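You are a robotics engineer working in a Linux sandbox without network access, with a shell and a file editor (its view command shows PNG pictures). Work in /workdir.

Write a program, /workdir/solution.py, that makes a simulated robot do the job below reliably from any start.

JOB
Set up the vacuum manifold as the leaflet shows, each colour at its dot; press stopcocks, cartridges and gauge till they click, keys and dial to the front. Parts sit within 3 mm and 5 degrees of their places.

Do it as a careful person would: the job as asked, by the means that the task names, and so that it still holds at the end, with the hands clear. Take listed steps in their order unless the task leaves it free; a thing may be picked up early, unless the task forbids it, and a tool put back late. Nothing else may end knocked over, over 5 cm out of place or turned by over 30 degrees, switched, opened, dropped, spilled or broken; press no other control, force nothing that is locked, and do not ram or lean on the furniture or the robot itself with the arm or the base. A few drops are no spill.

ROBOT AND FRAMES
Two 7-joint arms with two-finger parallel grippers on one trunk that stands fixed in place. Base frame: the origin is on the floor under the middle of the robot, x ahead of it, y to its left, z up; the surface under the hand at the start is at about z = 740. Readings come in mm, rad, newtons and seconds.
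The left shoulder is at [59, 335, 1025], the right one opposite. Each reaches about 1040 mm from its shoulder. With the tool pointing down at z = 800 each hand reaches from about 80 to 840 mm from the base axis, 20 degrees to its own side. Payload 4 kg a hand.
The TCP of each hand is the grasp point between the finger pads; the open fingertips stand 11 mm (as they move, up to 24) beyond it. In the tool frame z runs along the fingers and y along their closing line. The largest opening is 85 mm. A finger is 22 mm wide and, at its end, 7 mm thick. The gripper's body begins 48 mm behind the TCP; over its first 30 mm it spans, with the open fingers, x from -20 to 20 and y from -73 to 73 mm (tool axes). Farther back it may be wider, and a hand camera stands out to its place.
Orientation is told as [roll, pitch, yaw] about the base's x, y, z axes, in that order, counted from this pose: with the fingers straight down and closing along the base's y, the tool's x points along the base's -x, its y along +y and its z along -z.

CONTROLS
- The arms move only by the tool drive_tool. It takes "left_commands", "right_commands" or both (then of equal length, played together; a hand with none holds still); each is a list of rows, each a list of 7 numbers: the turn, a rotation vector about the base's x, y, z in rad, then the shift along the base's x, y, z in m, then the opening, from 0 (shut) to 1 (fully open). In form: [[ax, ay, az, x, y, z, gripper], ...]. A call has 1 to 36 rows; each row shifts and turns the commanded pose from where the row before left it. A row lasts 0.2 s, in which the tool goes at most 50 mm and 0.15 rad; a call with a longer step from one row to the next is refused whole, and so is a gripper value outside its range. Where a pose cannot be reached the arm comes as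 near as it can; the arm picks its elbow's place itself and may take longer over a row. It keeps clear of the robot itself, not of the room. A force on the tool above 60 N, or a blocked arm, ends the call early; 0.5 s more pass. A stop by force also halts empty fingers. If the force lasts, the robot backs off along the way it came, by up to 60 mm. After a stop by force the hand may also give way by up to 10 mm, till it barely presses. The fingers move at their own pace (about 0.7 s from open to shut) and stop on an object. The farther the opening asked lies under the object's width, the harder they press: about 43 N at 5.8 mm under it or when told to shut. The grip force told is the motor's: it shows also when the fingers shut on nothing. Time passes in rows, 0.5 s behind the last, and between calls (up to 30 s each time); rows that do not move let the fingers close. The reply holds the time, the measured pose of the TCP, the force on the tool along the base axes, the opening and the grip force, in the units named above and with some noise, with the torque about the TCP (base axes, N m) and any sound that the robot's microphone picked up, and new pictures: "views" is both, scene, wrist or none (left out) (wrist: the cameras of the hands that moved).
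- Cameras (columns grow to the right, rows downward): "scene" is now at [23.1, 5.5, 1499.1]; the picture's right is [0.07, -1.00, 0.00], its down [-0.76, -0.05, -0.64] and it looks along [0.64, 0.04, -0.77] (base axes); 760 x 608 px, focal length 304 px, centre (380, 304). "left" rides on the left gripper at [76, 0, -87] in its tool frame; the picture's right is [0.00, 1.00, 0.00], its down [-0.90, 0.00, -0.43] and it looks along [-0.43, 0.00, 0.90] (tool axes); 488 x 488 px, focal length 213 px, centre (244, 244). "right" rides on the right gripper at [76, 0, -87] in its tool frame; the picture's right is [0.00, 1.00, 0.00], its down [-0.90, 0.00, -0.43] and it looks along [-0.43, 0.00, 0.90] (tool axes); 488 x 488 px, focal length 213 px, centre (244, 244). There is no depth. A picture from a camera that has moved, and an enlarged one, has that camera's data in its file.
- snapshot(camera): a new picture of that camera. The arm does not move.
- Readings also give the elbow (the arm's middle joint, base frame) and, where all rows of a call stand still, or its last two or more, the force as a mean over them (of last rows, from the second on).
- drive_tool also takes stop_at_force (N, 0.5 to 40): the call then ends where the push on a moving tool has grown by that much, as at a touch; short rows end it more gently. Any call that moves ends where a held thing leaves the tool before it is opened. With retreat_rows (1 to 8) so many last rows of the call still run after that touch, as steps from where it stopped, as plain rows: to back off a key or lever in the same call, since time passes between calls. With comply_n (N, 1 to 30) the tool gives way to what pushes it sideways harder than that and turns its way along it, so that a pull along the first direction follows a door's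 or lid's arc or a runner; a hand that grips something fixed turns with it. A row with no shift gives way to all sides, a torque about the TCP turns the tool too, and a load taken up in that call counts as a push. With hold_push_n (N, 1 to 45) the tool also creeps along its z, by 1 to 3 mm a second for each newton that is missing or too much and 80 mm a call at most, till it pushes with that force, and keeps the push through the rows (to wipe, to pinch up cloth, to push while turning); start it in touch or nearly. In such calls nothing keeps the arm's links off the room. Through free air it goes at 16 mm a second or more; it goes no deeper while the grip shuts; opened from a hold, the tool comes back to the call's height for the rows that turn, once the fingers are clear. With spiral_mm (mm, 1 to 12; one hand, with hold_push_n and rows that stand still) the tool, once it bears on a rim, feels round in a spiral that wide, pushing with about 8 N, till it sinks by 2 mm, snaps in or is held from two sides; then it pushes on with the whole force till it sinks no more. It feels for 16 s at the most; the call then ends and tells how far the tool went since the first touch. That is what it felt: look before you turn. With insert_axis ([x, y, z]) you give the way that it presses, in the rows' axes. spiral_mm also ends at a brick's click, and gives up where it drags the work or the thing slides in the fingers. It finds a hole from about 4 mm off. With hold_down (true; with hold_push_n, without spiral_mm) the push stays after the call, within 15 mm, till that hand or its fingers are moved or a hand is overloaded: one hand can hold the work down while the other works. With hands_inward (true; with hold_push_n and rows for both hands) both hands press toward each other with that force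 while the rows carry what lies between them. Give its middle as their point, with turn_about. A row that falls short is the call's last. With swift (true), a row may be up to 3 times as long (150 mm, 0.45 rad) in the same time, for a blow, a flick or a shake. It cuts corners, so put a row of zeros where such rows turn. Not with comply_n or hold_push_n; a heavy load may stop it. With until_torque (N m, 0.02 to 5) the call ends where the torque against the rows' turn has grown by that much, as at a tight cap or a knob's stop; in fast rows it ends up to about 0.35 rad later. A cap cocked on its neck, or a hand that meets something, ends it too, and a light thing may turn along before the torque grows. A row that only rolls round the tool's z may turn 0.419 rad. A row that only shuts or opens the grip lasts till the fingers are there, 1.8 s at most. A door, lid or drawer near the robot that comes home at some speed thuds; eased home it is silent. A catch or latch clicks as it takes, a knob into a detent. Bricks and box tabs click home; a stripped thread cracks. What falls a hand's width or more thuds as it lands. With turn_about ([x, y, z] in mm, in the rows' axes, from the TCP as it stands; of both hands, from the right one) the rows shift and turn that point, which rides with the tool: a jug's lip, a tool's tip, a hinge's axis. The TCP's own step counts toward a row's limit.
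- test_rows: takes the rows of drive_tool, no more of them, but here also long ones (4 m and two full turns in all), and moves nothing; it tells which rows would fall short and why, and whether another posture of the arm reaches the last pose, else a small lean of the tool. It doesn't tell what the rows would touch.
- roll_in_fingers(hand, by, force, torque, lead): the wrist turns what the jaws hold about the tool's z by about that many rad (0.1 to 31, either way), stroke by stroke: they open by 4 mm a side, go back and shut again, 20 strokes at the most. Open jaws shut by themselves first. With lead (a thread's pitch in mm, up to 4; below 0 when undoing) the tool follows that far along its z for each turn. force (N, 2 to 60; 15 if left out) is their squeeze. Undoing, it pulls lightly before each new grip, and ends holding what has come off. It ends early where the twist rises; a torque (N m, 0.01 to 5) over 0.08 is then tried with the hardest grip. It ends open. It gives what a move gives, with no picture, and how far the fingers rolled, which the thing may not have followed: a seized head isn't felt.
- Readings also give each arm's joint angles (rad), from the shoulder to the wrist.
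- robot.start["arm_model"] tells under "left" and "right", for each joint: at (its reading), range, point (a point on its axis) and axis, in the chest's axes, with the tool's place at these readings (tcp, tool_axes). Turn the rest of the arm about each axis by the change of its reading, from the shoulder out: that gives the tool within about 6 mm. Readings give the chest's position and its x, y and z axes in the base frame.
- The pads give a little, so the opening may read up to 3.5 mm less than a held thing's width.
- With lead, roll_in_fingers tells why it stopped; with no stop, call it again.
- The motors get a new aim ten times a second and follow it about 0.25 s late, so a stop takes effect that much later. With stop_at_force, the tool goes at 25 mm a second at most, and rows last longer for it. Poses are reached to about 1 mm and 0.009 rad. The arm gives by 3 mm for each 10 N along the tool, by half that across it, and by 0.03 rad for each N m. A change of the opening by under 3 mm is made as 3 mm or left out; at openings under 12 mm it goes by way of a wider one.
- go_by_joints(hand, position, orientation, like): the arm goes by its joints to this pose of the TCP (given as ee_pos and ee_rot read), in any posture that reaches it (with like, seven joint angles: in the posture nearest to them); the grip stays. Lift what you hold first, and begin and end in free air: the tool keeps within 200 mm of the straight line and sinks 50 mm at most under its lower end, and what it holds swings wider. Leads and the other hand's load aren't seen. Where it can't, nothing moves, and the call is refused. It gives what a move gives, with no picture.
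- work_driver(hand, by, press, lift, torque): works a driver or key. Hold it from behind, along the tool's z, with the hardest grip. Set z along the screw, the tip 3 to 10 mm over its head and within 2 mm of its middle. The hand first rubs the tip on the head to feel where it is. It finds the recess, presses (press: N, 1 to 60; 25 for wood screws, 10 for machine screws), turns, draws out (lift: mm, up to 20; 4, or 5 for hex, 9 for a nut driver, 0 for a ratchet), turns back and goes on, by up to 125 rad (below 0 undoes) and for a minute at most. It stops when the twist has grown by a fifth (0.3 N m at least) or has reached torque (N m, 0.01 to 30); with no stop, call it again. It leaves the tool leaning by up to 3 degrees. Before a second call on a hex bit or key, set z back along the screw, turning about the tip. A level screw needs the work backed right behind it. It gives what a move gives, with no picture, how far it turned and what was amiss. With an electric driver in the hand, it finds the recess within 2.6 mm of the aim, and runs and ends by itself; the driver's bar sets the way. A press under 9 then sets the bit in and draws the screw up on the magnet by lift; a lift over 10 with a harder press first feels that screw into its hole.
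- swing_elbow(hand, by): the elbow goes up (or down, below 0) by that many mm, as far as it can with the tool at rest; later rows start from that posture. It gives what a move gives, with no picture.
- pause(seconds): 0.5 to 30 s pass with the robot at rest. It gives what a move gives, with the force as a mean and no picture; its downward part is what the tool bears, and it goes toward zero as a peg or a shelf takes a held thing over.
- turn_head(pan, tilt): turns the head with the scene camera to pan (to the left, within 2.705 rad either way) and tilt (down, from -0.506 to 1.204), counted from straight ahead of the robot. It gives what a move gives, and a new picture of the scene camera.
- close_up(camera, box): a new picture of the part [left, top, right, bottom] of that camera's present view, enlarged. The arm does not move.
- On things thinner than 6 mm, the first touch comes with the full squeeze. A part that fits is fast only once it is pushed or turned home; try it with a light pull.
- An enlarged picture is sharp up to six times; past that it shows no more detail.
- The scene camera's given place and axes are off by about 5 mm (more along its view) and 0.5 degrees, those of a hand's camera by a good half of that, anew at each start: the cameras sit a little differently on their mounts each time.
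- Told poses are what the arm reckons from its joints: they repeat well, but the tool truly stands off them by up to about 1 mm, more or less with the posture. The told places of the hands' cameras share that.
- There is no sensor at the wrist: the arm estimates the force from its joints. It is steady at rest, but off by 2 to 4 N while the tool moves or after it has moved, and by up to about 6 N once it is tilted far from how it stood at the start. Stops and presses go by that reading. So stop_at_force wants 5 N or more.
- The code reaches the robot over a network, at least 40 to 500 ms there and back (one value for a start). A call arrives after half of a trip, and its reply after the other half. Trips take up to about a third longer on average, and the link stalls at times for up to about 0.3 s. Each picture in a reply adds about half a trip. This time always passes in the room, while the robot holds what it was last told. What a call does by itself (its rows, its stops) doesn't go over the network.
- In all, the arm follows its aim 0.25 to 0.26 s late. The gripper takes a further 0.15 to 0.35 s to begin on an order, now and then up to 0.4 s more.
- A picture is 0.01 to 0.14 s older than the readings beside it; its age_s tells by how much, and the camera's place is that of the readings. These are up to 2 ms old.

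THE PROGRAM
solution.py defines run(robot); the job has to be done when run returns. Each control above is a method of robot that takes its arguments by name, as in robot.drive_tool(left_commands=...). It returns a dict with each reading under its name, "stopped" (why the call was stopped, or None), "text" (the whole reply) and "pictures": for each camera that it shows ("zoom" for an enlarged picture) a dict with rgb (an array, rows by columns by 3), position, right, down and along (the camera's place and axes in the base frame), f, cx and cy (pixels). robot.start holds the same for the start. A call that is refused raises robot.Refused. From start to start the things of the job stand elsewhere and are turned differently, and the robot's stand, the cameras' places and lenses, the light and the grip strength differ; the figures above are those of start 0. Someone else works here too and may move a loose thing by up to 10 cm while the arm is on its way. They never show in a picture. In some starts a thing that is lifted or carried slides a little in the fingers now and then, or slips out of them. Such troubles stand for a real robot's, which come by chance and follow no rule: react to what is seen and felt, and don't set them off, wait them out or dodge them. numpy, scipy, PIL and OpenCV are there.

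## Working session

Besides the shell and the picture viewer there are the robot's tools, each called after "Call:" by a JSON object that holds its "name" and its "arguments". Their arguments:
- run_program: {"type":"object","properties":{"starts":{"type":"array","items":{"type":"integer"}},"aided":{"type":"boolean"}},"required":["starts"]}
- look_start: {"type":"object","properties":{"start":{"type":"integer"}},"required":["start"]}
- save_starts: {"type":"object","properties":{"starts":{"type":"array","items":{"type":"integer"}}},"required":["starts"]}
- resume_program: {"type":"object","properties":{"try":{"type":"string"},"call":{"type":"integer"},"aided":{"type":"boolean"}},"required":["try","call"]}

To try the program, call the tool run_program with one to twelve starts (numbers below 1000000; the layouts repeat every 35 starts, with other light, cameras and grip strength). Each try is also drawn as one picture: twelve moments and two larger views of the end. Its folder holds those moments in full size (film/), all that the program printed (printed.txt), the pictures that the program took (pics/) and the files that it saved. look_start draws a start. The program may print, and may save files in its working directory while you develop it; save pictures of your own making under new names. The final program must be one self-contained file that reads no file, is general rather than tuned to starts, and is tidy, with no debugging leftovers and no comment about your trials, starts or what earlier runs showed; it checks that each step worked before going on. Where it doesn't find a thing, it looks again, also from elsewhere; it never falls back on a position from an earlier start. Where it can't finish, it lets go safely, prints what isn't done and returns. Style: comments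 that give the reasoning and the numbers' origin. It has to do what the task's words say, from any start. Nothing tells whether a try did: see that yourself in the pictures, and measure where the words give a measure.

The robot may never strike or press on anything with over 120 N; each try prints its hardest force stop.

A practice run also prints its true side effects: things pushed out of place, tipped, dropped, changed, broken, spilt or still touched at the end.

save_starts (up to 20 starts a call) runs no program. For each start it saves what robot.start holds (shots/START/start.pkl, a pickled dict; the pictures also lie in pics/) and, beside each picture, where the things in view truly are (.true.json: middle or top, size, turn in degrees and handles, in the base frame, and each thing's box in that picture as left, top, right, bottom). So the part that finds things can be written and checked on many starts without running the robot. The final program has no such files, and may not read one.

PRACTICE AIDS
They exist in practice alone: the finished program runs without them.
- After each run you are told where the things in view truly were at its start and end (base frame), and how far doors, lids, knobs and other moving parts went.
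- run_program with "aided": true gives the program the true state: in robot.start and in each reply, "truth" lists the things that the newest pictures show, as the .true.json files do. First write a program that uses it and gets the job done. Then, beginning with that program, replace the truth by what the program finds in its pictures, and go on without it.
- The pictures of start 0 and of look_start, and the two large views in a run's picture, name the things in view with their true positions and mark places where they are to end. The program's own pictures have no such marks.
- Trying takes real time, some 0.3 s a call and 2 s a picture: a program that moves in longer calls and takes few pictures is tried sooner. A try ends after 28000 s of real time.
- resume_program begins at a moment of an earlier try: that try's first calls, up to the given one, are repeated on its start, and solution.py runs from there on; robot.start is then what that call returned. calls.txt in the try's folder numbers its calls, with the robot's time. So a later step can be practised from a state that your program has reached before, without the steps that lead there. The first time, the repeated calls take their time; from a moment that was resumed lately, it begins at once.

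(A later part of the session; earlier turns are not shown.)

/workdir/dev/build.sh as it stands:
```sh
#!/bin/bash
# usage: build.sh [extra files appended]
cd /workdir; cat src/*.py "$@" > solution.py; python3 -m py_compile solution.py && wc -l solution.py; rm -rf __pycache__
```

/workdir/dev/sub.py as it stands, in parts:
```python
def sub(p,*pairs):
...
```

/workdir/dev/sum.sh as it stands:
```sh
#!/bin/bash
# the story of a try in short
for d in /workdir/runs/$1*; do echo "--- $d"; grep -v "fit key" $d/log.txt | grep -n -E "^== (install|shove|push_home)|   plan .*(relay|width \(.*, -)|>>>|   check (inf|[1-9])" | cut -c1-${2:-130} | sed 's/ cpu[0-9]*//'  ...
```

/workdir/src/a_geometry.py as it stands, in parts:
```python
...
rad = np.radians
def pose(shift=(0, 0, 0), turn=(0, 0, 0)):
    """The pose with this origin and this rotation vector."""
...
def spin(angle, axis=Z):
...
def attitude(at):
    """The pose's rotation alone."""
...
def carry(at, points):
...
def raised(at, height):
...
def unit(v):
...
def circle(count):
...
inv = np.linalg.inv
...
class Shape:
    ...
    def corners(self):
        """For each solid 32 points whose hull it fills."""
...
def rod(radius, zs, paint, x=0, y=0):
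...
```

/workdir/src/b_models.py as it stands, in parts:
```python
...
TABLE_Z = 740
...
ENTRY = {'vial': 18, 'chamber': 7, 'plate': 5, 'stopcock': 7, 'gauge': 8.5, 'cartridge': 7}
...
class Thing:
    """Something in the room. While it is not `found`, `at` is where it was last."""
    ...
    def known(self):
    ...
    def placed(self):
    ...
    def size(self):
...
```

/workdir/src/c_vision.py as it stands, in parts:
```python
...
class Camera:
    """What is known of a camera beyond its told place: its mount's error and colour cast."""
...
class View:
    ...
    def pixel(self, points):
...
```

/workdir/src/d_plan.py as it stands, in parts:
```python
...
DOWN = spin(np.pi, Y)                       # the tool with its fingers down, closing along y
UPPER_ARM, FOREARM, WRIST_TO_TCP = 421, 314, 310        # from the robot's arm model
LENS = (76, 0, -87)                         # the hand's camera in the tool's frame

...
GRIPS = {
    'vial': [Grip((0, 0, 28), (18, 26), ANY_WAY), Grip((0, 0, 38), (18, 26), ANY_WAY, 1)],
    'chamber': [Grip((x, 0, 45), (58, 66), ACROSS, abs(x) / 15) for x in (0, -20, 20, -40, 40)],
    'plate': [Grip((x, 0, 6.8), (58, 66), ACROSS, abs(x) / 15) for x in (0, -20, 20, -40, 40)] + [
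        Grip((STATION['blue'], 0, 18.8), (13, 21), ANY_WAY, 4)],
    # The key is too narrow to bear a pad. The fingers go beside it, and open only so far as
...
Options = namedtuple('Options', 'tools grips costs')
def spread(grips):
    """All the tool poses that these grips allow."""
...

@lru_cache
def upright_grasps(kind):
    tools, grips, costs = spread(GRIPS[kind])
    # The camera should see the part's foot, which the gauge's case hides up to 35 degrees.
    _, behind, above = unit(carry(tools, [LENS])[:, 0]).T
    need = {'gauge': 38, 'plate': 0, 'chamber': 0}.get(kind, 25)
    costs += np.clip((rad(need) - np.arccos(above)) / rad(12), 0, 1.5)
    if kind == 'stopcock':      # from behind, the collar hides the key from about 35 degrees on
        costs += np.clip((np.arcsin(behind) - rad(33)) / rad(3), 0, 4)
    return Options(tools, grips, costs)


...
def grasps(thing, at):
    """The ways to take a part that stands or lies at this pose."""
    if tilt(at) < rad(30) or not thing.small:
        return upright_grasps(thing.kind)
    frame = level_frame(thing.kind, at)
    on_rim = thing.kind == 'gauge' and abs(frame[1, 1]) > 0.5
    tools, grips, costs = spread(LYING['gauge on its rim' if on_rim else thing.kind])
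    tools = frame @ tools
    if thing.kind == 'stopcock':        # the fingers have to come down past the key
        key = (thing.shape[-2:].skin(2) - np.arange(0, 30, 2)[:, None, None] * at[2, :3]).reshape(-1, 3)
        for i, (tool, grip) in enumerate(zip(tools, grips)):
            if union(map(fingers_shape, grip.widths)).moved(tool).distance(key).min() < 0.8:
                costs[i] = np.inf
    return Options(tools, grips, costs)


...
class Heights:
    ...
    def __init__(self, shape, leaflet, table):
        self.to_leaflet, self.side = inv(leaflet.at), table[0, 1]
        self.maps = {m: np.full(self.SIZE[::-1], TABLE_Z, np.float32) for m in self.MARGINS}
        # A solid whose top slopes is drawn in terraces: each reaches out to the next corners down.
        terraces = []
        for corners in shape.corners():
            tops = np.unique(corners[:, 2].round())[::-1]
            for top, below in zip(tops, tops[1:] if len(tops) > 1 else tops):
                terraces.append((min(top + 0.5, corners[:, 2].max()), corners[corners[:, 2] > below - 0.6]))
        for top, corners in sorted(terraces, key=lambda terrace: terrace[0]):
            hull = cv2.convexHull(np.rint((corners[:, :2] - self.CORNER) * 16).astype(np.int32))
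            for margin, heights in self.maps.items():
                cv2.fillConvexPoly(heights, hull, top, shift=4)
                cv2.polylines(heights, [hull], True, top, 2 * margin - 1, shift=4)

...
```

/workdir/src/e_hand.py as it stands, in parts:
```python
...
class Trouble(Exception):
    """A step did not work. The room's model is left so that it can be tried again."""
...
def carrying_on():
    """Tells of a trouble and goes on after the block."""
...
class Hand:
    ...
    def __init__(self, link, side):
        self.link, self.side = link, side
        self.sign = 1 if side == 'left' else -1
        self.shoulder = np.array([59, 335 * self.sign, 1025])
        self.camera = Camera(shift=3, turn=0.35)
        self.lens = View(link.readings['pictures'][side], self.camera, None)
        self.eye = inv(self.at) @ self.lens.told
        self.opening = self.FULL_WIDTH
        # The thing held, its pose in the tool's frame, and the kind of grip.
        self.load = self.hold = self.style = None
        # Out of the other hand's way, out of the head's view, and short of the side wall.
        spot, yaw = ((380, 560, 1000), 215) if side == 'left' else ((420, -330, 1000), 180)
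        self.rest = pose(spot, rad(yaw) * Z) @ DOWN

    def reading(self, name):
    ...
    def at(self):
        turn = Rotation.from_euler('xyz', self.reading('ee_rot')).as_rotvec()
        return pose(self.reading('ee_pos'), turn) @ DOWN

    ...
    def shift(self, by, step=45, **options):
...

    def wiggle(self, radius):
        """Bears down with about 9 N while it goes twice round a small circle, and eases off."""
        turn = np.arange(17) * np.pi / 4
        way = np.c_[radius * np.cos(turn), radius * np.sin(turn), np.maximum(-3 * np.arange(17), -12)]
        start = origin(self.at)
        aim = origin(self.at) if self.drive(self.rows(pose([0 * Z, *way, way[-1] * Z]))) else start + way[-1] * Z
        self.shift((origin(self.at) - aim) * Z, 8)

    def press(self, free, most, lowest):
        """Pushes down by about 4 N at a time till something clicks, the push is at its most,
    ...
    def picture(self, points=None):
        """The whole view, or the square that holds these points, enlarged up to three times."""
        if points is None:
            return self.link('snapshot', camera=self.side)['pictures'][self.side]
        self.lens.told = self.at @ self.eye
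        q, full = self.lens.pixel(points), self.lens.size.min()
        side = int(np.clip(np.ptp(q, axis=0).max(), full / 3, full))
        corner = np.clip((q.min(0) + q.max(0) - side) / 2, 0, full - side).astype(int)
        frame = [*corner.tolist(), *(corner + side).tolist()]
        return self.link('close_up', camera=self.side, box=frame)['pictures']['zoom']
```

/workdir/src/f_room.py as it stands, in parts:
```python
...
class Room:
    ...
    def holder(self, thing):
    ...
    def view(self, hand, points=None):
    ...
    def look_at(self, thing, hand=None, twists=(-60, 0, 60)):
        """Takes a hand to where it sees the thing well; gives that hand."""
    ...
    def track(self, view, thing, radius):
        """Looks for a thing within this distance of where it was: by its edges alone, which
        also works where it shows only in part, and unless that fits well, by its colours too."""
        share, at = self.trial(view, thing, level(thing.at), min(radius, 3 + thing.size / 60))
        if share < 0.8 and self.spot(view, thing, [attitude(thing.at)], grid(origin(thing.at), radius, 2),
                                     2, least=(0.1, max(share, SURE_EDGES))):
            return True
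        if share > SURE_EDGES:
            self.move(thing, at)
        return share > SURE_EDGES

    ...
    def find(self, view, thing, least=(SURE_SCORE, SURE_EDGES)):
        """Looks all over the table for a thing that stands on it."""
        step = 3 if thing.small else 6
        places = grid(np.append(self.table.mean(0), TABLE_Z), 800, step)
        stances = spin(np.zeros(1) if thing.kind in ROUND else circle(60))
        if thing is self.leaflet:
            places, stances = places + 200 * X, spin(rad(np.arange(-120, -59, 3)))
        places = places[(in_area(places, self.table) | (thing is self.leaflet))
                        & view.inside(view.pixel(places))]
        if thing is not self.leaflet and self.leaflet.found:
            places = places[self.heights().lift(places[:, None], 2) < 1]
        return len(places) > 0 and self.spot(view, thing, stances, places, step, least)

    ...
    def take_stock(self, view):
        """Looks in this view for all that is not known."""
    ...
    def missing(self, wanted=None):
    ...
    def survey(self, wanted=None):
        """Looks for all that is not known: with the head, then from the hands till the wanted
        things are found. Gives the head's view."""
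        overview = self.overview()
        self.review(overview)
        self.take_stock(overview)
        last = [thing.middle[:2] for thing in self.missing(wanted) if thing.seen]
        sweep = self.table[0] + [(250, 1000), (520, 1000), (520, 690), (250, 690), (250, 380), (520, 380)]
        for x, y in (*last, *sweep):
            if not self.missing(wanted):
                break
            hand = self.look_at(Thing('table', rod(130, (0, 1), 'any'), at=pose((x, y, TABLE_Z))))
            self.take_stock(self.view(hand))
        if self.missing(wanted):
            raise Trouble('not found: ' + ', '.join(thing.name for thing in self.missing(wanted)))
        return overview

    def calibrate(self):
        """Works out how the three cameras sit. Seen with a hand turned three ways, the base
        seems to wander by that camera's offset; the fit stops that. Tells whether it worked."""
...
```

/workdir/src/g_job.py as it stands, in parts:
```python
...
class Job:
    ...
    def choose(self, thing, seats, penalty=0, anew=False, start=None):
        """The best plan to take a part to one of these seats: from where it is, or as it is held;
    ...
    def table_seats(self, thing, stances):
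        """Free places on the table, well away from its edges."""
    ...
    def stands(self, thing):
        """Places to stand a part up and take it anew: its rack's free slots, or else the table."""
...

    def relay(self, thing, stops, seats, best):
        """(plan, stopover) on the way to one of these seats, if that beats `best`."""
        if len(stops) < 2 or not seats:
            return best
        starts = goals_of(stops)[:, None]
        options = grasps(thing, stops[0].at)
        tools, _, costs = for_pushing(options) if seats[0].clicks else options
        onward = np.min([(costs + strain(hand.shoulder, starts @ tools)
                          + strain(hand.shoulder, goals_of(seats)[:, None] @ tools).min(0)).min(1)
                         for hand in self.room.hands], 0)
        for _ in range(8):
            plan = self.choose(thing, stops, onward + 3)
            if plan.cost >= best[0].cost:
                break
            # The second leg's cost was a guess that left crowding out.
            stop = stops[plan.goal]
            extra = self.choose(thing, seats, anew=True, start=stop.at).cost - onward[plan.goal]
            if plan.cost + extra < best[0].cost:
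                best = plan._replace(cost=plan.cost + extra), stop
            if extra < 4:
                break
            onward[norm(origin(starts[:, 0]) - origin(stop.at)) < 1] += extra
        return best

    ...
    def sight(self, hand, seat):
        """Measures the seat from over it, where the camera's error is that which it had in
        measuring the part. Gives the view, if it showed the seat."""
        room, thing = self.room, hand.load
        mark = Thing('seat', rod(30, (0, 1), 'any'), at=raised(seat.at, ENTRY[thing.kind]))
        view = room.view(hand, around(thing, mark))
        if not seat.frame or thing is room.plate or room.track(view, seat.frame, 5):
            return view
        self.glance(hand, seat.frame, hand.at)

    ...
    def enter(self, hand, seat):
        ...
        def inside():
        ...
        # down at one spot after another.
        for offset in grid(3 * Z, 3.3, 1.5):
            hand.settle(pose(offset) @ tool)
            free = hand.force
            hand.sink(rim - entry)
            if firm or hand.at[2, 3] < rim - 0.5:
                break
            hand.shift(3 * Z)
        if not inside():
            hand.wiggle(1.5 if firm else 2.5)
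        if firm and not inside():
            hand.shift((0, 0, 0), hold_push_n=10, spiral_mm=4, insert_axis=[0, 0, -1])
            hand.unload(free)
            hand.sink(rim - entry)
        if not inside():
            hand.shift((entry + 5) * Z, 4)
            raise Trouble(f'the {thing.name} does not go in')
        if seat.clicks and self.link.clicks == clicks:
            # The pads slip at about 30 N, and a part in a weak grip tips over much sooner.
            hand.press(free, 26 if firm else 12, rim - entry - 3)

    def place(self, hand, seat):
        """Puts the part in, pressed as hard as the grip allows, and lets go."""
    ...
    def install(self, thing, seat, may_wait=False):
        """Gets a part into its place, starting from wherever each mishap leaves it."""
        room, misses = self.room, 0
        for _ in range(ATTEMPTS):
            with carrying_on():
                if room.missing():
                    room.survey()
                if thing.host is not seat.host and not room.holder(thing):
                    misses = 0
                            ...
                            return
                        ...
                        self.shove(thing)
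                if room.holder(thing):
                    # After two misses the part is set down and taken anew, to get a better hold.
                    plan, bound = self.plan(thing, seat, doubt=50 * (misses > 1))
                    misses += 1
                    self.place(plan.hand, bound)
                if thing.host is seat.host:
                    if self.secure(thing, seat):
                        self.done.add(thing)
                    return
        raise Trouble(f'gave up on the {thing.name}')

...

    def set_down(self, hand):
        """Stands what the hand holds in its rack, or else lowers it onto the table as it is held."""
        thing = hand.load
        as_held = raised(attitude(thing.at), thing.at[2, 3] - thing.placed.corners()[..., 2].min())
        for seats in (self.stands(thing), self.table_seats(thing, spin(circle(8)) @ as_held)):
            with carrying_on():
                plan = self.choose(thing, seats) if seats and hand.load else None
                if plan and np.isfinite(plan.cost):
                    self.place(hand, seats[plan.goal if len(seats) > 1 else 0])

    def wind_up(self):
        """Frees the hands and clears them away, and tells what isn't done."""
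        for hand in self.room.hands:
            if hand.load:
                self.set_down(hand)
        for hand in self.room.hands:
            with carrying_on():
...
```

```bash
cd /workdir; cp -r src /tmp/src_035; cat > /tmp/e.py <<'E'
exec(open('/workdir/dev/sub.py').read())
sub('d_plan.py',"LENS = (76, 0, -87)                         # the hand's camera in the tool's frame","LENS = (76.3, 0, -86.7)                     # the hand's camera in the tool's frame")
sub('e_hand.py',"""        self.camera = Camera(shift=3, turn=0.35)
""","""        self.camera, self.bias, self.pictures = Camera(shift=3, turn=0.35), np.zeros(3), 0
""",
"return pose(self.reading('ee_pos'), turn) @ DOWN","return pose(self.reading('ee_pos') + self.bias, turn) @ DOWN",
'''        if points is None:
            return self.link('snapshot', camera=self.side)['pictures'][self.side]
        self.lens.told = self.at @ self.eye
        q, full = self.lens.pixel(points), self.lens.size.min()
        side = int(np.clip(np.ptp(q, axis=0).max(), full / 3, full))
        corner = np.clip((q.min(0) + q.max(0) - side) / 2, 0, full - side).astype(int)
        frame = [*corner.tolist(), *(corner + side).tolist()]
        return self.link('close_up', camera=self.side, box=frame)['pictures']['zoom']
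''','''        if points is None:
            picture = self.link('snapshot', camera=self.side)['pictures'][self.side]
        else:
            self.lens.told = self.at @ self.eye
            q, full = self.lens.pixel(points), self.lens.size.min()
            side = int(np.clip(np.ptp(q, axis=0).max(), full / 3, full))
            corner = np.clip((q.min(0) + q.max(0) - side) / 2, 0, full - side).astype(int)
            frame = [*corner.tolist(), *(corner + side).tolist()]
            picture = self.link('close_up', camera=self.side, box=frame)['pictures']['zoom']
        # The tool's told place is steadily a millimetre or so off its camera's. That would count
        # twice where a part is turned round on its way, so the mean of it is added to the readings.
        self.pictures += 1
        self.bias += (picture['position'] - carry(self.at, LENS)) / self.pictures
        return picture
''',
'''    def wiggle(self, radius):
        """Bears down with about 9 N while it goes twice round a small circle, and eases off."""
        turn = np.arange(17) * np.pi / 4
        way = np.c_[radius * np.cos(turn), radius * np.sin(turn), np.maximum(-3 * np.arange(17), -12)]
''','''    def wiggle(self, radius, rise=-12):
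        """Goes twice round a small circle, lifted or else bearing down with 9 N, and eases off."""
        turn = np.arange(17) * np.pi / 4
        way = np.c_[radius * np.cos(turn), radius * np.sin(turn), rise * np.minimum(turn / np.pi, 1)]
''')
sub('d_plan.py','''@lru_cache
def upright_grasps(kind):
    tools, grips, costs = spread(GRIPS[kind])
    # The camera should see the part's foot, which the gauge's case hides up to 35 degrees.
    _, behind, above = unit(carry(tools, [LENS])[:, 0]).T
    need = {'gauge': 38, 'plate': 0, 'chamber': 0}.get(kind, 25)
    costs += np.clip((rad(need) - np.arccos(above)) / rad(12), 0, 1.5)
    if kind == 'stopcock':      # from behind, the collar hides the key from about 35 degrees on
        costs += np.clip((np.arcsin(behind) - rad(33)) / rad(3), 0, 4)
    return Options(tools, grips, costs)
''','''def poor_sight(kind, tools):
    """A cost on grasps in which the camera doesn't see the part's foot, or a stopcock's key."""
    _, behind, above = unit(carry(tools, [LENS])[:, 0]).T
    # The gauge's case hides its foot up to 35 degrees off its axis; the collar hides the key from
    # as far behind it on.
    need = {'gauge': 38, 'plate': 0, 'chamber': 0}.get(kind, 25)
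    return (np.clip((rad(need) - np.arccos(above)) / rad(12), 0, 1.5)
            + np.clip((np.arcsin(behind) - rad(33)) / rad(3), 0, 4) * (kind == 'stopcock'))


@lru_cache
def upright_grasps(kind):
    tools, grips, costs = spread(GRIPS[kind])
    return Options(tools, grips, costs + poor_sight(kind, tools))
''',
'''                costs[i] = np.inf
    return Options(tools, grips, costs)
''','''                costs[i] = np.inf
    return Options(tools, grips, costs + poor_sight(thing.kind, tools))
''')
sub('g_job.py','''        mark = Thing('seat', rod(30, (0, 1), 'any'), at=raised(seat.at, ENTRY[thing.kind]))
''','''        # A rack has few edges, so it takes a wider view.
        mark = Thing('seat', rod(70 if seat.host in room.racks else 30, (0, 1), 'any'),
                     at=raised(seat.at, ENTRY[thing.kind]))
''',
'''        if not inside():
            hand.shift((entry + 5) * Z, 4)
            raise Trouble(f'the {thing.name} does not go in')
        if seat.clicks and self.link.clicks == clicks:
            # The pads slip at about 30 N, and a part in a weak grip tips over much sooner.
            hand.press(free, 26 if firm else 12, rim - entry - 3)
''','''        if seat.clicks and self.link.clicks == clicks and 1.5 < rim - hand.at[2, 3] < most:
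            # The pads slip at about 30 N, and a part in a weak grip tips over much sooner.
            went_in = inside()
            hand.press(free, 26 if firm else 12, rim - entry - 3)
            if went_in:
                return
        if not inside():
            # A wedged tip would lift the plate, so it is shaken free while that is still in its seat.
            hand.wiggle(2, rise=4)
            hand.shift((entry + 2) * Z, 4)
            raise Trouble(f'the {thing.name} does not go in')
''',
'''                if room.holder(thing):
                    # After two misses the part is set down and taken anew, to get a better hold.
                    plan, bound = self.plan(thing, seat, doubt=50 * (misses > 1))
                    misses += 1
                    self.place(plan.hand, bound)
''','''                if room.holder(thing):
                    # After two misses the part is stood in its rack and taken anew, to get a better
                    # hold; if it won't go in there either, it is put on the table.
                    misses += 1
                    if misses > 4:
                        self.set_down(room.holder(thing), self.as_held(thing))
                    else:
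                        plan, bound = self.plan(thing, seat, doubt=50 * (misses > 2))
                        self.place(plan.hand, bound)
''',
'''    def set_down(self, hand):
        """Stands what the hand holds in its rack, or else lowers it onto the table as it is held."""
        thing = hand.load
        as_held = raised(attitude(thing.at), thing.at[2, 3] - thing.placed.corners()[..., 2].min())
        for seats in (self.stands(thing), self.table_seats(thing, spin(circle(8)) @ as_held)):
            with carrying_on():
                plan = self.choose(thing, seats) if seats and hand.load else None
                if plan and np.isfinite(plan.cost):
                    self.place(hand, seats[plan.goal if len(seats) > 1 else 0])

''','''    def set_down(self, hand, seats):
        """Puts what the hand holds in the best of these places. It may topple there."""
        thing = hand.load
        plan = self.choose(thing, seats) if seats else None
        if not plan or np.isinf(plan.cost):
            raise Trouble(f'there is no place for the {thing.name}')
        self.place(hand, seats[plan.goal if len(seats) > 1 else 0])
        thing.found = False

''',
'''        for hand in self.room.hands:
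            if hand.load:
                self.set_down(hand)
''','''        for hand, places in itertools.product(self.room.hands, (self.stands, self.as_held)):
            if hand.load:
                with carrying_on():
                    self.set_down(hand, places(hand.load))
''',
'''    def relay(self, thing, stops, seats, best):''','''    def as_held(self, thing):
        """Places to lower a part onto the table, tilted as it is."""
        stance = raised(attitude(thing.at), thing.at[2, 3] - thing.placed.corners()[..., 2].min())
        return self.table_seats(thing, spin(circle(8)) @ stance)

    def relay(self, thing, stops, seats, best):''')
E
cat dev/sub.py; python3 /tmp/e.py; dev/build.sh dev/debug.py; cat dev/presses.py
```

```text
def sub(p,*pairs):
    p='/workdir/'+(p if '/' in p else 'src/'+p); s=open(p).read()
    for a,b in zip(pairs[::2],pairs[1::2]):
        assert s.count(a)==1,(p,a,s.count(a)); s=s.replace(a,b)
    open(p,'w').write(s)
def between(p,a,b,new):
    "replace from the start of a up to the start of b"
    p='/workdir/'+(p if '/' in p else 'src/'+p); s=open(p).read()
    assert s.count(a)==1,(p,a,s.count(a)); i=s.index(a); j=s.index(b,i+1) if b else len(s)
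    open(p,'w').write(s[:i]+new+s[j:])
2173 solution.py
"each insertion in brief: depth reached after each phase, measured from the hand's height at the last sight"
import sys,re,glob,numpy as np
for d in sorted(glob.glob(f'/workdir/runs/{sys.argv[1]}*')):
    out=None
    for l in open(d+'/log.txt'):
        if l.startswith('== install'): name=l.split(' cpu')[0][11:]
        if m:=re.match(r'   plan (\w).*width \((.*?),.*lean (\d+) (\w)',l): how=f'{m[1]} w{m[2]} {m[3]}° {m[4]}'
        if l.startswith(('== enter','== push_home')) and re.search(sys.argv[2],name):
            if out: print(out)
            out=f'{d[14:]} {n} {name} {how if "enter" in l else "PUSH"}:'; z0=None; last=None; tag=''
        elif out and l.startswith(('== wiggle','== press')): out+=' '+l[3]; 
        elif out and l.startswith(('==','>>>')): print(out, l[4:].strip() if l[0]=='>' else ''); out=None
        if m:=re.match(r'(\d+) t\d+ . drive (\d+) \[(.*?)\] at \[(.*?)\] F \[(.*?)\]',l):
            n=m[1]; p=np.array(m[4].split(','),float); v=np.array(m[3].split(),float); F=np.array(m[5].split(','),float)
            if out:
                if z0 is None and v[2]<-10: z0=prev; out+=f' {p[2]-z0[2]:.1f}({np.hypot(*(p-z0)[:2]):.1f})'
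                elif 'first touch' in l: out+=' S'+re.search(r'touch: (\[.*?\])',l)[1].replace(' ','')
                elif z0 is not None and int(m[2])==18: out+=f'{p[2]-z0[2]:.1f}'
                if 'heard' in l and z0 is not None: out+=f' {l.split("heard: ")[1][:4].upper()}@{p[2]-z0[2]:.1f}/{F[2]:.0f}N'
            prev=p
```

Call:
{"name": "run_program", "arguments": {"starts": [7], "aided": true}}

```text
start 7: the program ran to its end; ended at 51 s after 14 calls; force stops 0; side effects: none; picture: runs/036_start7/film.png
truly, at the start (base frame, mm): manifold base middle [490.0, 95.0, 759.0], turned 151.0 degrees; red catch vial middle [721.0, 23.0, 766.0], turned -121.0 degrees; yellow catch vial middle [805.0, 58.0, 766.0], turned -124.0 degrees; green catch vial middle [771.0, -30.0, 766.0], turned -173.0 degrees; blue catch vial middle [726.0, 241.0, 766.0], turned -90.0 degrees; black catch vial middle [767.0, 264.0, 766.0], turned -163.0 degrees; glass chamber middle [546.0, 381.0, 775.0], turned -62.0 degrees; manifold top plate middle [762.0, 453.0, 754.0], turned -2.0 degrees; red luer stopcock middle [566.0, -186.0, 765.0], turned -108.0 degrees; red silica cartridge middle [713.0, -320.0, 780.0], turned -74.0 degrees; yellow luer stopcock middle [540.0, -266.0, 765.0], turned -108.0 degrees; yellow silica cartridge middle [689.0, -239.0, 780.0], turned -74.0 degrees; green luer stopcock middle [579.0, -146.0, 765.0], turned -108.0 degrees; green silica cartridge middle [677.0, -199.0, 780.0], turned -74.0 degrees; blue luer stopcock middle [527.0, -306.0, 765.0], turned -108.0 degrees; blue silica cartridge middle [665.0, -158.0, 780.0], turned -74.0 degrees
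truly, at the end (base frame, mm): manifold base middle [490.0, 95.0, 759.0], turned 151.0 degrees; red catch vial middle [721.0, 23.0, 766.0], turned -121.0 degrees; yellow catch vial middle [805.0, 58.0, 766.0], turned -124.0 degrees; green catch vial middle [771.0, -30.0, 766.0], turned -173.0 degrees; blue catch vial middle [726.0, 241.0, 766.0], turned -90.0 degrees; black catch vial middle [767.0, 264.0, 766.0], turned -163.0 degrees; glass chamber middle [546.0, 381.0, 775.0], turned -62.0 degrees; manifold top plate middle [762.0, 453.0, 754.0], turned -2.0 degrees; red luer stopcock middle [566.0, -186.0, 765.0], turned -108.0 degrees; red silica cartridge middle [713.0, -320.0, 780.0], turned -74.0 degrees; yellow luer stopcock middle [540.0, -266.0, 765.0], turned -108.0 degrees; yellow silica cartridge middle [689.0, -239.0, 780.0], turned -74.0 degrees; green luer stopcock middle [579.0, -146.0, 765.0], turned -108.0 degrees; green silica cartridge middle [677.0, -199.0, 780.0], turned -74.0 degrees; blue luer stopcock middle [527.0, -306.0, 765.0], turned -108.0 degrees; blue silica cartridge middle [665.0, -158.0, 780.0], turned -74.0 degrees
there is no view of the table
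there is no way for the left hand
not done: red vial, yellow vial, green vial, blue vial, black vial, chamber, plate, red stopcock, yellow stopcock, green stopcock, blue stopcock, black stopcock, gauge, red cartridge, yellow cartridge, green cartridge, blue cartridge, black cartridge
```

```bash
cd /workdir; cut -c1-220 runs/036_start7/log.txt; ls runs/036_start7/ov; python3 -c "
import cv2,glob
f=sorted(glob.glob('/workdir/runs/036_start7/ov/*.jpg'))[0]
im=cv2.imread(f); cv2.imwrite('/tmp/m.png',cv2.resize(im,None,fx=.6,fy=.6,interpolation=cv2.INTER_AREA))"
```

```text
1 t1 l drive 1 [0. 0. 0.] at [439.7, 133.9, 1067.0] F [-0.1, 0.3, 0.1] w 85.1 0.0
2 t9 l go_by 1 [0 0 0] at [482.8, 110.4, 1000.1] F [0.1, -0.7, 0.9] w 85.1 0.0
3 t10 r drive 1 [0. 0. 0.] at [484.1, -247.4, 1030.7] F [0.0, -0.4, 0.1] w 85.1 0.0
4 t18 r go_by 1 [0 0 0] at [529.0, -238.5, 999.9] F [-2.0, 0.3, -0.9] w 85.1 0.1
5 t21 l drive 14 [-102.8  449.5   -0.1] at [380.8, 560.3, 999.7] F [0.9, -1.6, 0.5] w 85.1 0.0 q [-0.314, 0.262, 0.401, 1.726, -0.112, 1.182, 0.131]
6 t23 r drive 5 [-109.1  -91.5    0.1] at [420.2, -329.8, 999.9] F [-0.8, -1.0, 0.4] w 85.1 0.0
7 turn_head {'pan': 0.14, 'tilt': 0.9}
== calibrate cpu1
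== survey cpu1
8 close_up {'camera': 'scene', 'box': [95, 170, 285, 322]}
9 close_up {'camera': 'scene', 'box': [285, 170, 475, 322]}
10 close_up {'camera': 'scene', 'box': [475, 170, 665, 322]}
11 close_up {'camera': 'scene', 'box': [95, 322, 285, 474]}
12 close_up {'camera': 'scene', 'box': [285, 322, 475, 474]}
13 close_up {'camera': 'scene', 'box': [475, 322, 665, 474]}
   search base 27692 0.64 [518.   85.5 740. ]
   fit base q0.74 d [-2.4  0.2  0. ] [ 0.  0. -1.] at [515.6  85.7 740. ] 150.5 | err [16.9 -4.4  0.5] yaw -1 tilt 0/0
   search plate 27692 0.53 [790.  454.5 740. ]
   fit plate q0.76 d [-2.8 -0.3  0. ] [ 0.   0.  -1.1] at [787.2 454.2 740. ] -2.6 | err [25.2  1.2  0. ] yaw -1 tilt 0/0
   search leaflet 52456 0.52 [856.   85.5 740. ]
   fit leaflet q0.23 d [-0.  -0.5  0. ] [0.  0.  1.5] at [856.  85. 740.] -94.5 
   search rack 27692 0.79 [ 575.  -257.5  740. ]
   fit rack q0.68 d [-5.   1.9  0. ] [0.  0.  2.6] at [ 570.  -255.6  740. ] -108.4 
   fit rack q0.57 d [-0.6 -0.8  0. ] [ 0.  0. -0.] at [ 570.9 -253.4  740. ] -108.4 
   search rack 27692 0.74 [ 709.  -251.5  740. ]
   fit rack q0.54 d [2.4 2.4 0. ] [0.  0.  2.8] at [ 711.4 -249.1  740. ] 106.3 
   fit rack q0.60 d [-0.9  0.4  0. ] [ 0.   0.  -0.2] at [ 712.  -250.3  740. ] 106.1 
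   search chamber 27692 0.81 [568.  380.5 740. ]
   fit chamber q0.37 d [-3.8  1.3  0. ] [0.  0.  0.2] at [564.2 381.8 740. ] -59.8 | err [18.2  0.8  0. ] yaw 2 tilt 0/0
   search red vial 111451 0.75 [746.   15.5 740. ]
   fit red vial q0.95 d [-0.8  0.9  0. ] [ 0.  0. -0.] at [745.2  16.4 740. ] -0.0 | err [24.2 -6.6  0. ] yaw 0 tilt 0/0
   search yellow vial 111451 0.53 [832.   53.5 740. ]
   fit yellow vial q0.94 d [ 1.3 -1.4  0. ] [0.  0.  0.1] at [833.3  52.1 740. ] 0.1 | err [28.3 -5.9  0. ] yaw 0 tilt 0/0
   search green vial 111451 0.84 [798.  -38.5 740. ]
   fit green vial q0.85 d [-0.2  0.7  0. ] [0. 0. 0.] at [797.8 -37.8 740. ] 0.0 | err [26.8 -7.8  0. ] yaw 0 tilt 0/0
   search blue vial 111451 0.51 [751.  238.5 740. ]
   fit blue vial q0.92 d [-0.   0.2  0. ] [ 0.  0. -0.] at [751.  238.7 740. ] -0.0 | err [25.  -2.3  0. ] yaw 0 tilt 0/0
   search black vial 111451 0.61 [795.  262.5 740. ]
   fit black vial q0.97 d [-1.1 -0.   0. ] [0. 0. 0.] at [793.9 262.5 740. ] 0.0 | err [26.9 -1.5  0. ] yaw 0 tilt 0/0
>>> there is no view of the table
>>> there is no way for the left hand
14 t51 r drive 5 [-0.2 -0.4 -0.1] at [420.3, -329.6, 1000.1] F [-0.6, -1.1, 0.2] w 85.1 0.1
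>>> not done: red vial, yellow vial, green vial, blue vial, black vial, chamber, plate, red stopcock, yellow stopcock, green stopcock, blue stopcock, black stopcock, gauge, red cartridge, yellow cartridge, green cartridg
013.jpg
013.pkl
```

View /tmp/m.png

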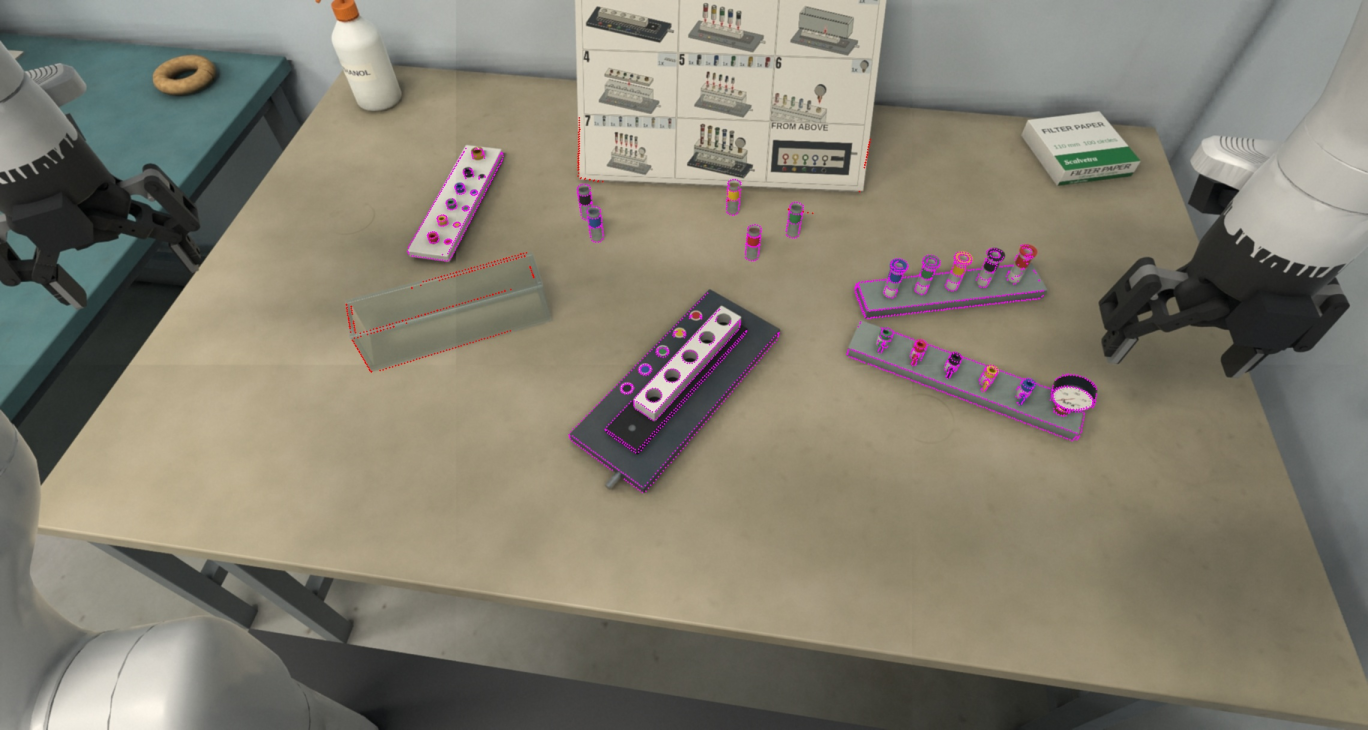

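```bash
cd /workdir; cat > /tmp/e.py <<'E'
exec(open('/workdir/dev/sub.py').read())
sub('d_plan.py','''        self.to_leaflet, self.side = inv(leaflet.at), table[0, 1]
''','''        # Till the leaflet has been seen, the hands keep to the near half of the table.
        fence = leaflet.at if leaflet.seen else pose((*table.mean(0), TABLE_Z), rad(-90) * Z)
        self.to_leaflet, self.side = inv(fence), table[0, 1]
''')
sub('f_room.py','''        if thing is self.leaflet:
            places, stances = places + 200 * X, spin(rad(np.arange(-120, -59, 3)))
''','''        if thing is self.leaflet:       # it only has to be kept clear of, so its colours will do
            places, stances, least = places + 200 * X, spin(rad(np.arange(-120, -59, 3))), (least[0], -1)
''',
'''            hand = self.look_at(Thing('table', rod(130, (0, 1), 'any'), at=pose((x, y, TABLE_Z))))
''','''            # Aiming 40 mm over the table keeps the fingers above anything that is not yet known.
            hand = self.look_at(Thing('area', rod(130, (0, 1), 'any'), at=pose((x, y, TABLE_Z + 40))))
''',
'''        if share < 0.8 and''','''        if share < 0.8 and''')
E
python3 /tmp/e.py; dev/build.sh dev/debug.py; cat dev/tstock.py
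```

```text
2176 solution.py
from lib import *
from layouts import layout
import os,time,pickle,re
os.chdir('/workdir')
class Rb: Refused=Exception; start=pickle.load(open('/workdir/shots/0/start.pkl','rb'))
for spec in sys.argv[1:]:
    run,*n=spec.split(':'); s=int(run.split('start')[1])%35; L=layout(s)
    n=int(n[0]) if n else min(int(os.path.basename(f)[:3]) for f in glob.glob(f'runs/{run}/ov/*.pkl'))
    v,old=saved(run,n); room=Room(Link(Rb)); t0=time.time()
    if n>11:
        for t,o in zip(room.things,old.things):
            if t.kind not in PUSH_FITS+('rack',): t.at,t.found=o.at,o.found
    room.take_stock(v); off=(origin(room.base.at)-L['base'][0])*(n<=11); out=[]
    for t in room.things:
        k=' '.join(t.name.split()[::-1])
        if not t.found: out.append(f'{t.name} MISSING')
        elif k in L: e=norm((origin(t.at)-L[k][0]-off)[:2]); out.append(f'{t.kind[0]}{e:.0f}'+(' WRONG' if e>9 else ''))
        elif t.kind=='rack': out.append(f'R{room.trial(v,t,level(t.at),3)[0]:.2f}')
    print(spec,f'{time.time()-t0:.0f}s',*out,flush=True)
```

```bash
cd /workdir; cat > /tmp/e.py <<'E'
exec(open('/workdir/dev/sub.py').read())
sub('f_room.py','''            if not self.missing(wanted):
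                break
            # Aiming 40 mm over the table keeps the fingers above anything that is not yet known.
            hand = self.look_at(Thing('area', rod(130, (0, 1), 'any'), at=pose((x, y, TABLE_Z + 40))))
            self.take_stock(self.view(hand))
''','''            if self.missing(wanted):
                # Aiming 40 mm over the table keeps the fingers above anything that is not yet known.
                area = Thing('area', rod(130, (0, 1), 'any'), at=pose((x, y, TABLE_Z + 40)))
                with carrying_on():
                    self.take_stock(self.view(self.look_at(area)))
''')
E
python3 /tmp/e.py; dev/build.sh dev/debug.py
```

```text
2176 solution.py
```

Call:
{"name": "run_program", "arguments": {"starts": [7], "aided": true}}

```text
start 7: the program ran to its end; ended at 1451 s after 828 calls; force stops 0; side effects: none; picture: runs/037_start7/film.png
truly, at the start (base frame, mm): manifold base middle [490.0, 95.0, 759.0], turned 151.0 degrees; red catch vial middle [721.0, 23.0, 766.0], turned -121.0 degrees; yellow catch vial middle [805.0, 58.0, 766.0], turned -124.0 degrees; green catch vial middle [771.0, -30.0, 766.0], turned -173.0 degrees; blue catch vial middle [726.0, 241.0, 766.0], turned -90.0 degrees; black catch vial middle [767.0, 264.0, 766.0], turned -163.0 degrees; glass chamber middle [546.0, 381.0, 775.0], turned -62.0 degrees; manifold top plate middle [762.0, 453.0, 754.0], turned -2.0 degrees; red luer stopcock middle [566.0, -186.0, 765.0], turned -108.0 degrees; red silica cartridge middle [713.0, -320.0, 780.0], turned -74.0 degrees; yellow luer stopcock middle [540.0, -266.0, 765.0], turned -108.0 degrees; yellow silica cartridge middle [689.0, -239.0, 780.0], turned -74.0 degrees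; green luer stopcock middle [579.0, -146.0, 765.0], turned -108.0 degrees; green silica cartridge middle [677.0, -199.0, 780.0], turned -74.0 degrees; blue luer stopcock middle [527.0, -306.0, 765.0], turned -108.0 degrees; blue silica cartridge middle [665.0, -158.0, 780.0], turned -74.0 degrees
truly, at the end (base frame, mm): manifold base middle [490.0, 95.0, 759.0], turned 151.0 degrees; red catch vial middle [576.0, 47.0, 787.0], turned -136.0 degrees; yellow catch vial middle [547.0, 63.0, 787.0], turned 134.0 degrees; green catch vial middle [517.0, 79.0, 787.0], turned 174.0 degrees; blue catch vial middle [487.0, 96.0, 787.0], turned 166.0 degrees; black catch vial middle [458.0, 113.0, 787.0], turned -72.0 degrees; glass chamber middle [499.0, 89.0, 789.0], turned -29.0 degrees; manifold top plate middle [498.0, 89.0, 833.0], turned 151.0 degrees; red luer stopcock middle [578.0, 51.0, 854.0], turned 151.0 degrees; red silica cartridge middle [711.0, -318.0, 780.0], turned -74.0 degrees; yellow luer stopcock middle [548.0, 67.0, 854.0], turned 149.0 degrees; yellow silica cartridge middle [688.0, -238.0, 780.0], turned -74.0 degrees; green luer stopcock middle [518.0, 84.0, 854.0], turned 151.0 degrees; green silica cartridge middle [676.0, -197.0, 780.0], turned -74.0 degrees; blue luer stopcock middle [489.0, 100.0, 854.0], turned 151.0 degrees; blue silica cartridge middle [665.0, -157.0, 780.0], turned -74.0 degrees
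the black cartridge does not go in
the black cartridge does not go in
the black cartridge does not go in
the black cartridge does not go in
the black cartridge does not go in
the black cartridge does not go in
the black cartridge does not go in
the black cartridge does not go in
the black cartridge does not go in
the black cartridge does not go in
moved: black cartridge
gave up on the black cartridge
not done: red cartridge, yellow cartridge, green cartridge, blue cartridge, black cartridge
```

```bash
cd /workdir; dev/sum.sh 037 | head -60; python3 dev/presses.py 037 . | cut -c1-200
```

```text
--- /workdir/runs/037_start7
 1 613:== install yellow stopcock
 2 616:   plan right cost 6.4 width (13.6, 18.5) spot (0, 0, 12) lean 0 relay [ 571. -189.  748.] tilt 0
 1 635:   plan right cost 6.0 width (13.6, 18.5) spot (0, 0, 12) lean 1 relay [ 571. -189.  748.] tilt 0
 1 783:== install blue stopcock
 1 786:   plan right cost 8.2 width (13.6, 21) spot (0, 0, 25.8) lean 0 relay [ 543. -267.  748.] tilt 0
 1 791:   plan right cost 8.2 width (13.6, 21) spot (0, 0, 25.8) lean 0 relay [ 569. -187.  748.] tilt 0
 1 803:   plan right cost 6.0 width (13.6, 21) spot (0, 0, 25.8) lean 0 relay [ 569. -187.  748.] tilt 0
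 1 947:== install black cartridge
 2 1007:>>> the black cartridge does not go in
 1 1058:   plan right cost 14.1 width (20.8, 28) spot (0, 0, 45) lean 0 relay [ 702. -280.  748.] tilt 0
 2 1181:>>> the black cartridge does not go in
 1 1233:   plan right cost 14.1 width (20.8, 28) spot (0, 0, 45) lean 0 relay [ 700. -279.  748.] tilt 0
 1 1349:>>> the black cartridge does not go in
 1 1351:   plan right cost 14.1 width (20.8, 28) spot (0, 0, 45) lean 0 relay [ 700. -279.  748.] tilt 0
 1 1382:>>> the black cartridge does not go in
 2 1421:   plan right cost 15.2 width (15, 27) spot (36, 0, -7) lean 52 direct
 1 1440:   plan right cost 13.6 width (15, 27) spot (36, 0, -7) lean 52 direct
 1 1476:>>> the black cartridge does not go in
 1 1478:   plan right cost 13.7 width (15, 27) spot (36, 0, -7) lean 52 direct
 1 1512:>>> the black cartridge does not go in
 1 1514:   plan right cost 63.7 width (15, 27) spot (36, 0, -7) lean 52 direct
 1 1546:>>> the black cartridge does not go in
 1 1548:   plan right cost 63.7 width (15, 27) spot (36, 0, -7) lean 53 direct
 1 1584:>>> the black cartridge does not go in
 1 1631:>>> moved: black cartridge
 1 1632:>>> gave up on the black cartridge
 1 1635:>>> not done: red cartridge, yellow cartridge, green cartridge, blue cartridge, black cartridge
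037_start7 49 yellow vial l w18 38° d: -7.3(0.2) w-7.7 S[-1.2,-2.2,-13.4] 
037_start7 80 red vial r w18 30° d: -7.0(0.5) w-19.1 S[-1.4,-2.0,0.1] 
037_start7 107 blue vial l w18 8° d: -21.4(0.4) 
037_start7 134 green vial r w18 30° d: -21.4(0.6) 
037_start7 161 black vial l w18 23° d: -5.3(0.3) w-7.9 S[-1.0,1.4,-13.7] 
037_start7 187 chamber l w58 0° d: -9.7(0.9) 
037_start7 222 plate l w13 23° d: -7.2(0.7) 
037_start7 245 red stopcock l w13.6 15° d: -9.7(0.3) p SNAP@-10.9/20N 
037_start7 272 green stopcock l w13.6 7° d: -4.4(0.7) w-10.0 SNAP@-10.0/11N 
037_start7 298 yellow stopcock r w13.6 1° r: -9.6(1.1) 
037_start7 319 yellow stopcock r w13.6 0° d: -9.4(0.3) p SNAP@-10.6/16N 
037_start7 344 black stopcock r w13.6 8° d: -5.5(0.3) w-9.7 p SNAP@-11.1/27N 
037_start7 376 blue stopcock r w13.6 0° r: -10.2(1.5) 
037_start7 396 blue stopcock r w13.6 0° d: -5.7(0.6) w-11.1 SNAP@-11.1/10N 
037_start7 420 gauge r w16 15° d: -10.6(0.3) p SNAP@-12.0/18N 
037_start7 448 black cartridge r w20.8 0° d: -4.4(0.7) w-5.8 p w-1.3 the black cartridge does not go in
037_start7 468 black cartridge r w20.8 0° d: -3.2(0.9) w-5.4 p w-1.4 the black cartridge does not go in
037_start7 500 black cartridge r w20.8 0° r: -2.6(0.9) 
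037_start7 558 black cartridge r w20.8 0° d: -3.5(0.4) w-4.8 p w0.9 the black cartridge does not go in
037_start7 577 black cartridge r w20.8 0° d: -3.6(0.9) w-4.5 w0.0 the black cartridge does not go in
037_start7 607 black cartridge r w20.8 0° r: -2.1(0.3) w-3.6 w0.1 the black cartridge does not go in
037_start7 704 black cartridge r w20.8 0° r: -3.2(1.0) w-5.3 w-1.3 the black cartridge does not go in
037_start7 743 black cartridge r w15 52° d: -3.9(0.4) w-4.8 p w-0.9 the black cartridge does not go in
037_start7 761 black cartridge r w15 52° d: -4.1(0.4) w-5.1 p w-0.9 the black cartridge does not go in
037_start7 777 black cartridge r w15 52° d: -4.3(0.6) w-5.3 p w-0.9 the black cartridge does not go in
037_start7 794 black cartridge r w15 53° d: -5.2(0.3) w-6.4 p w-3.0 the black cartridge does not go in
```

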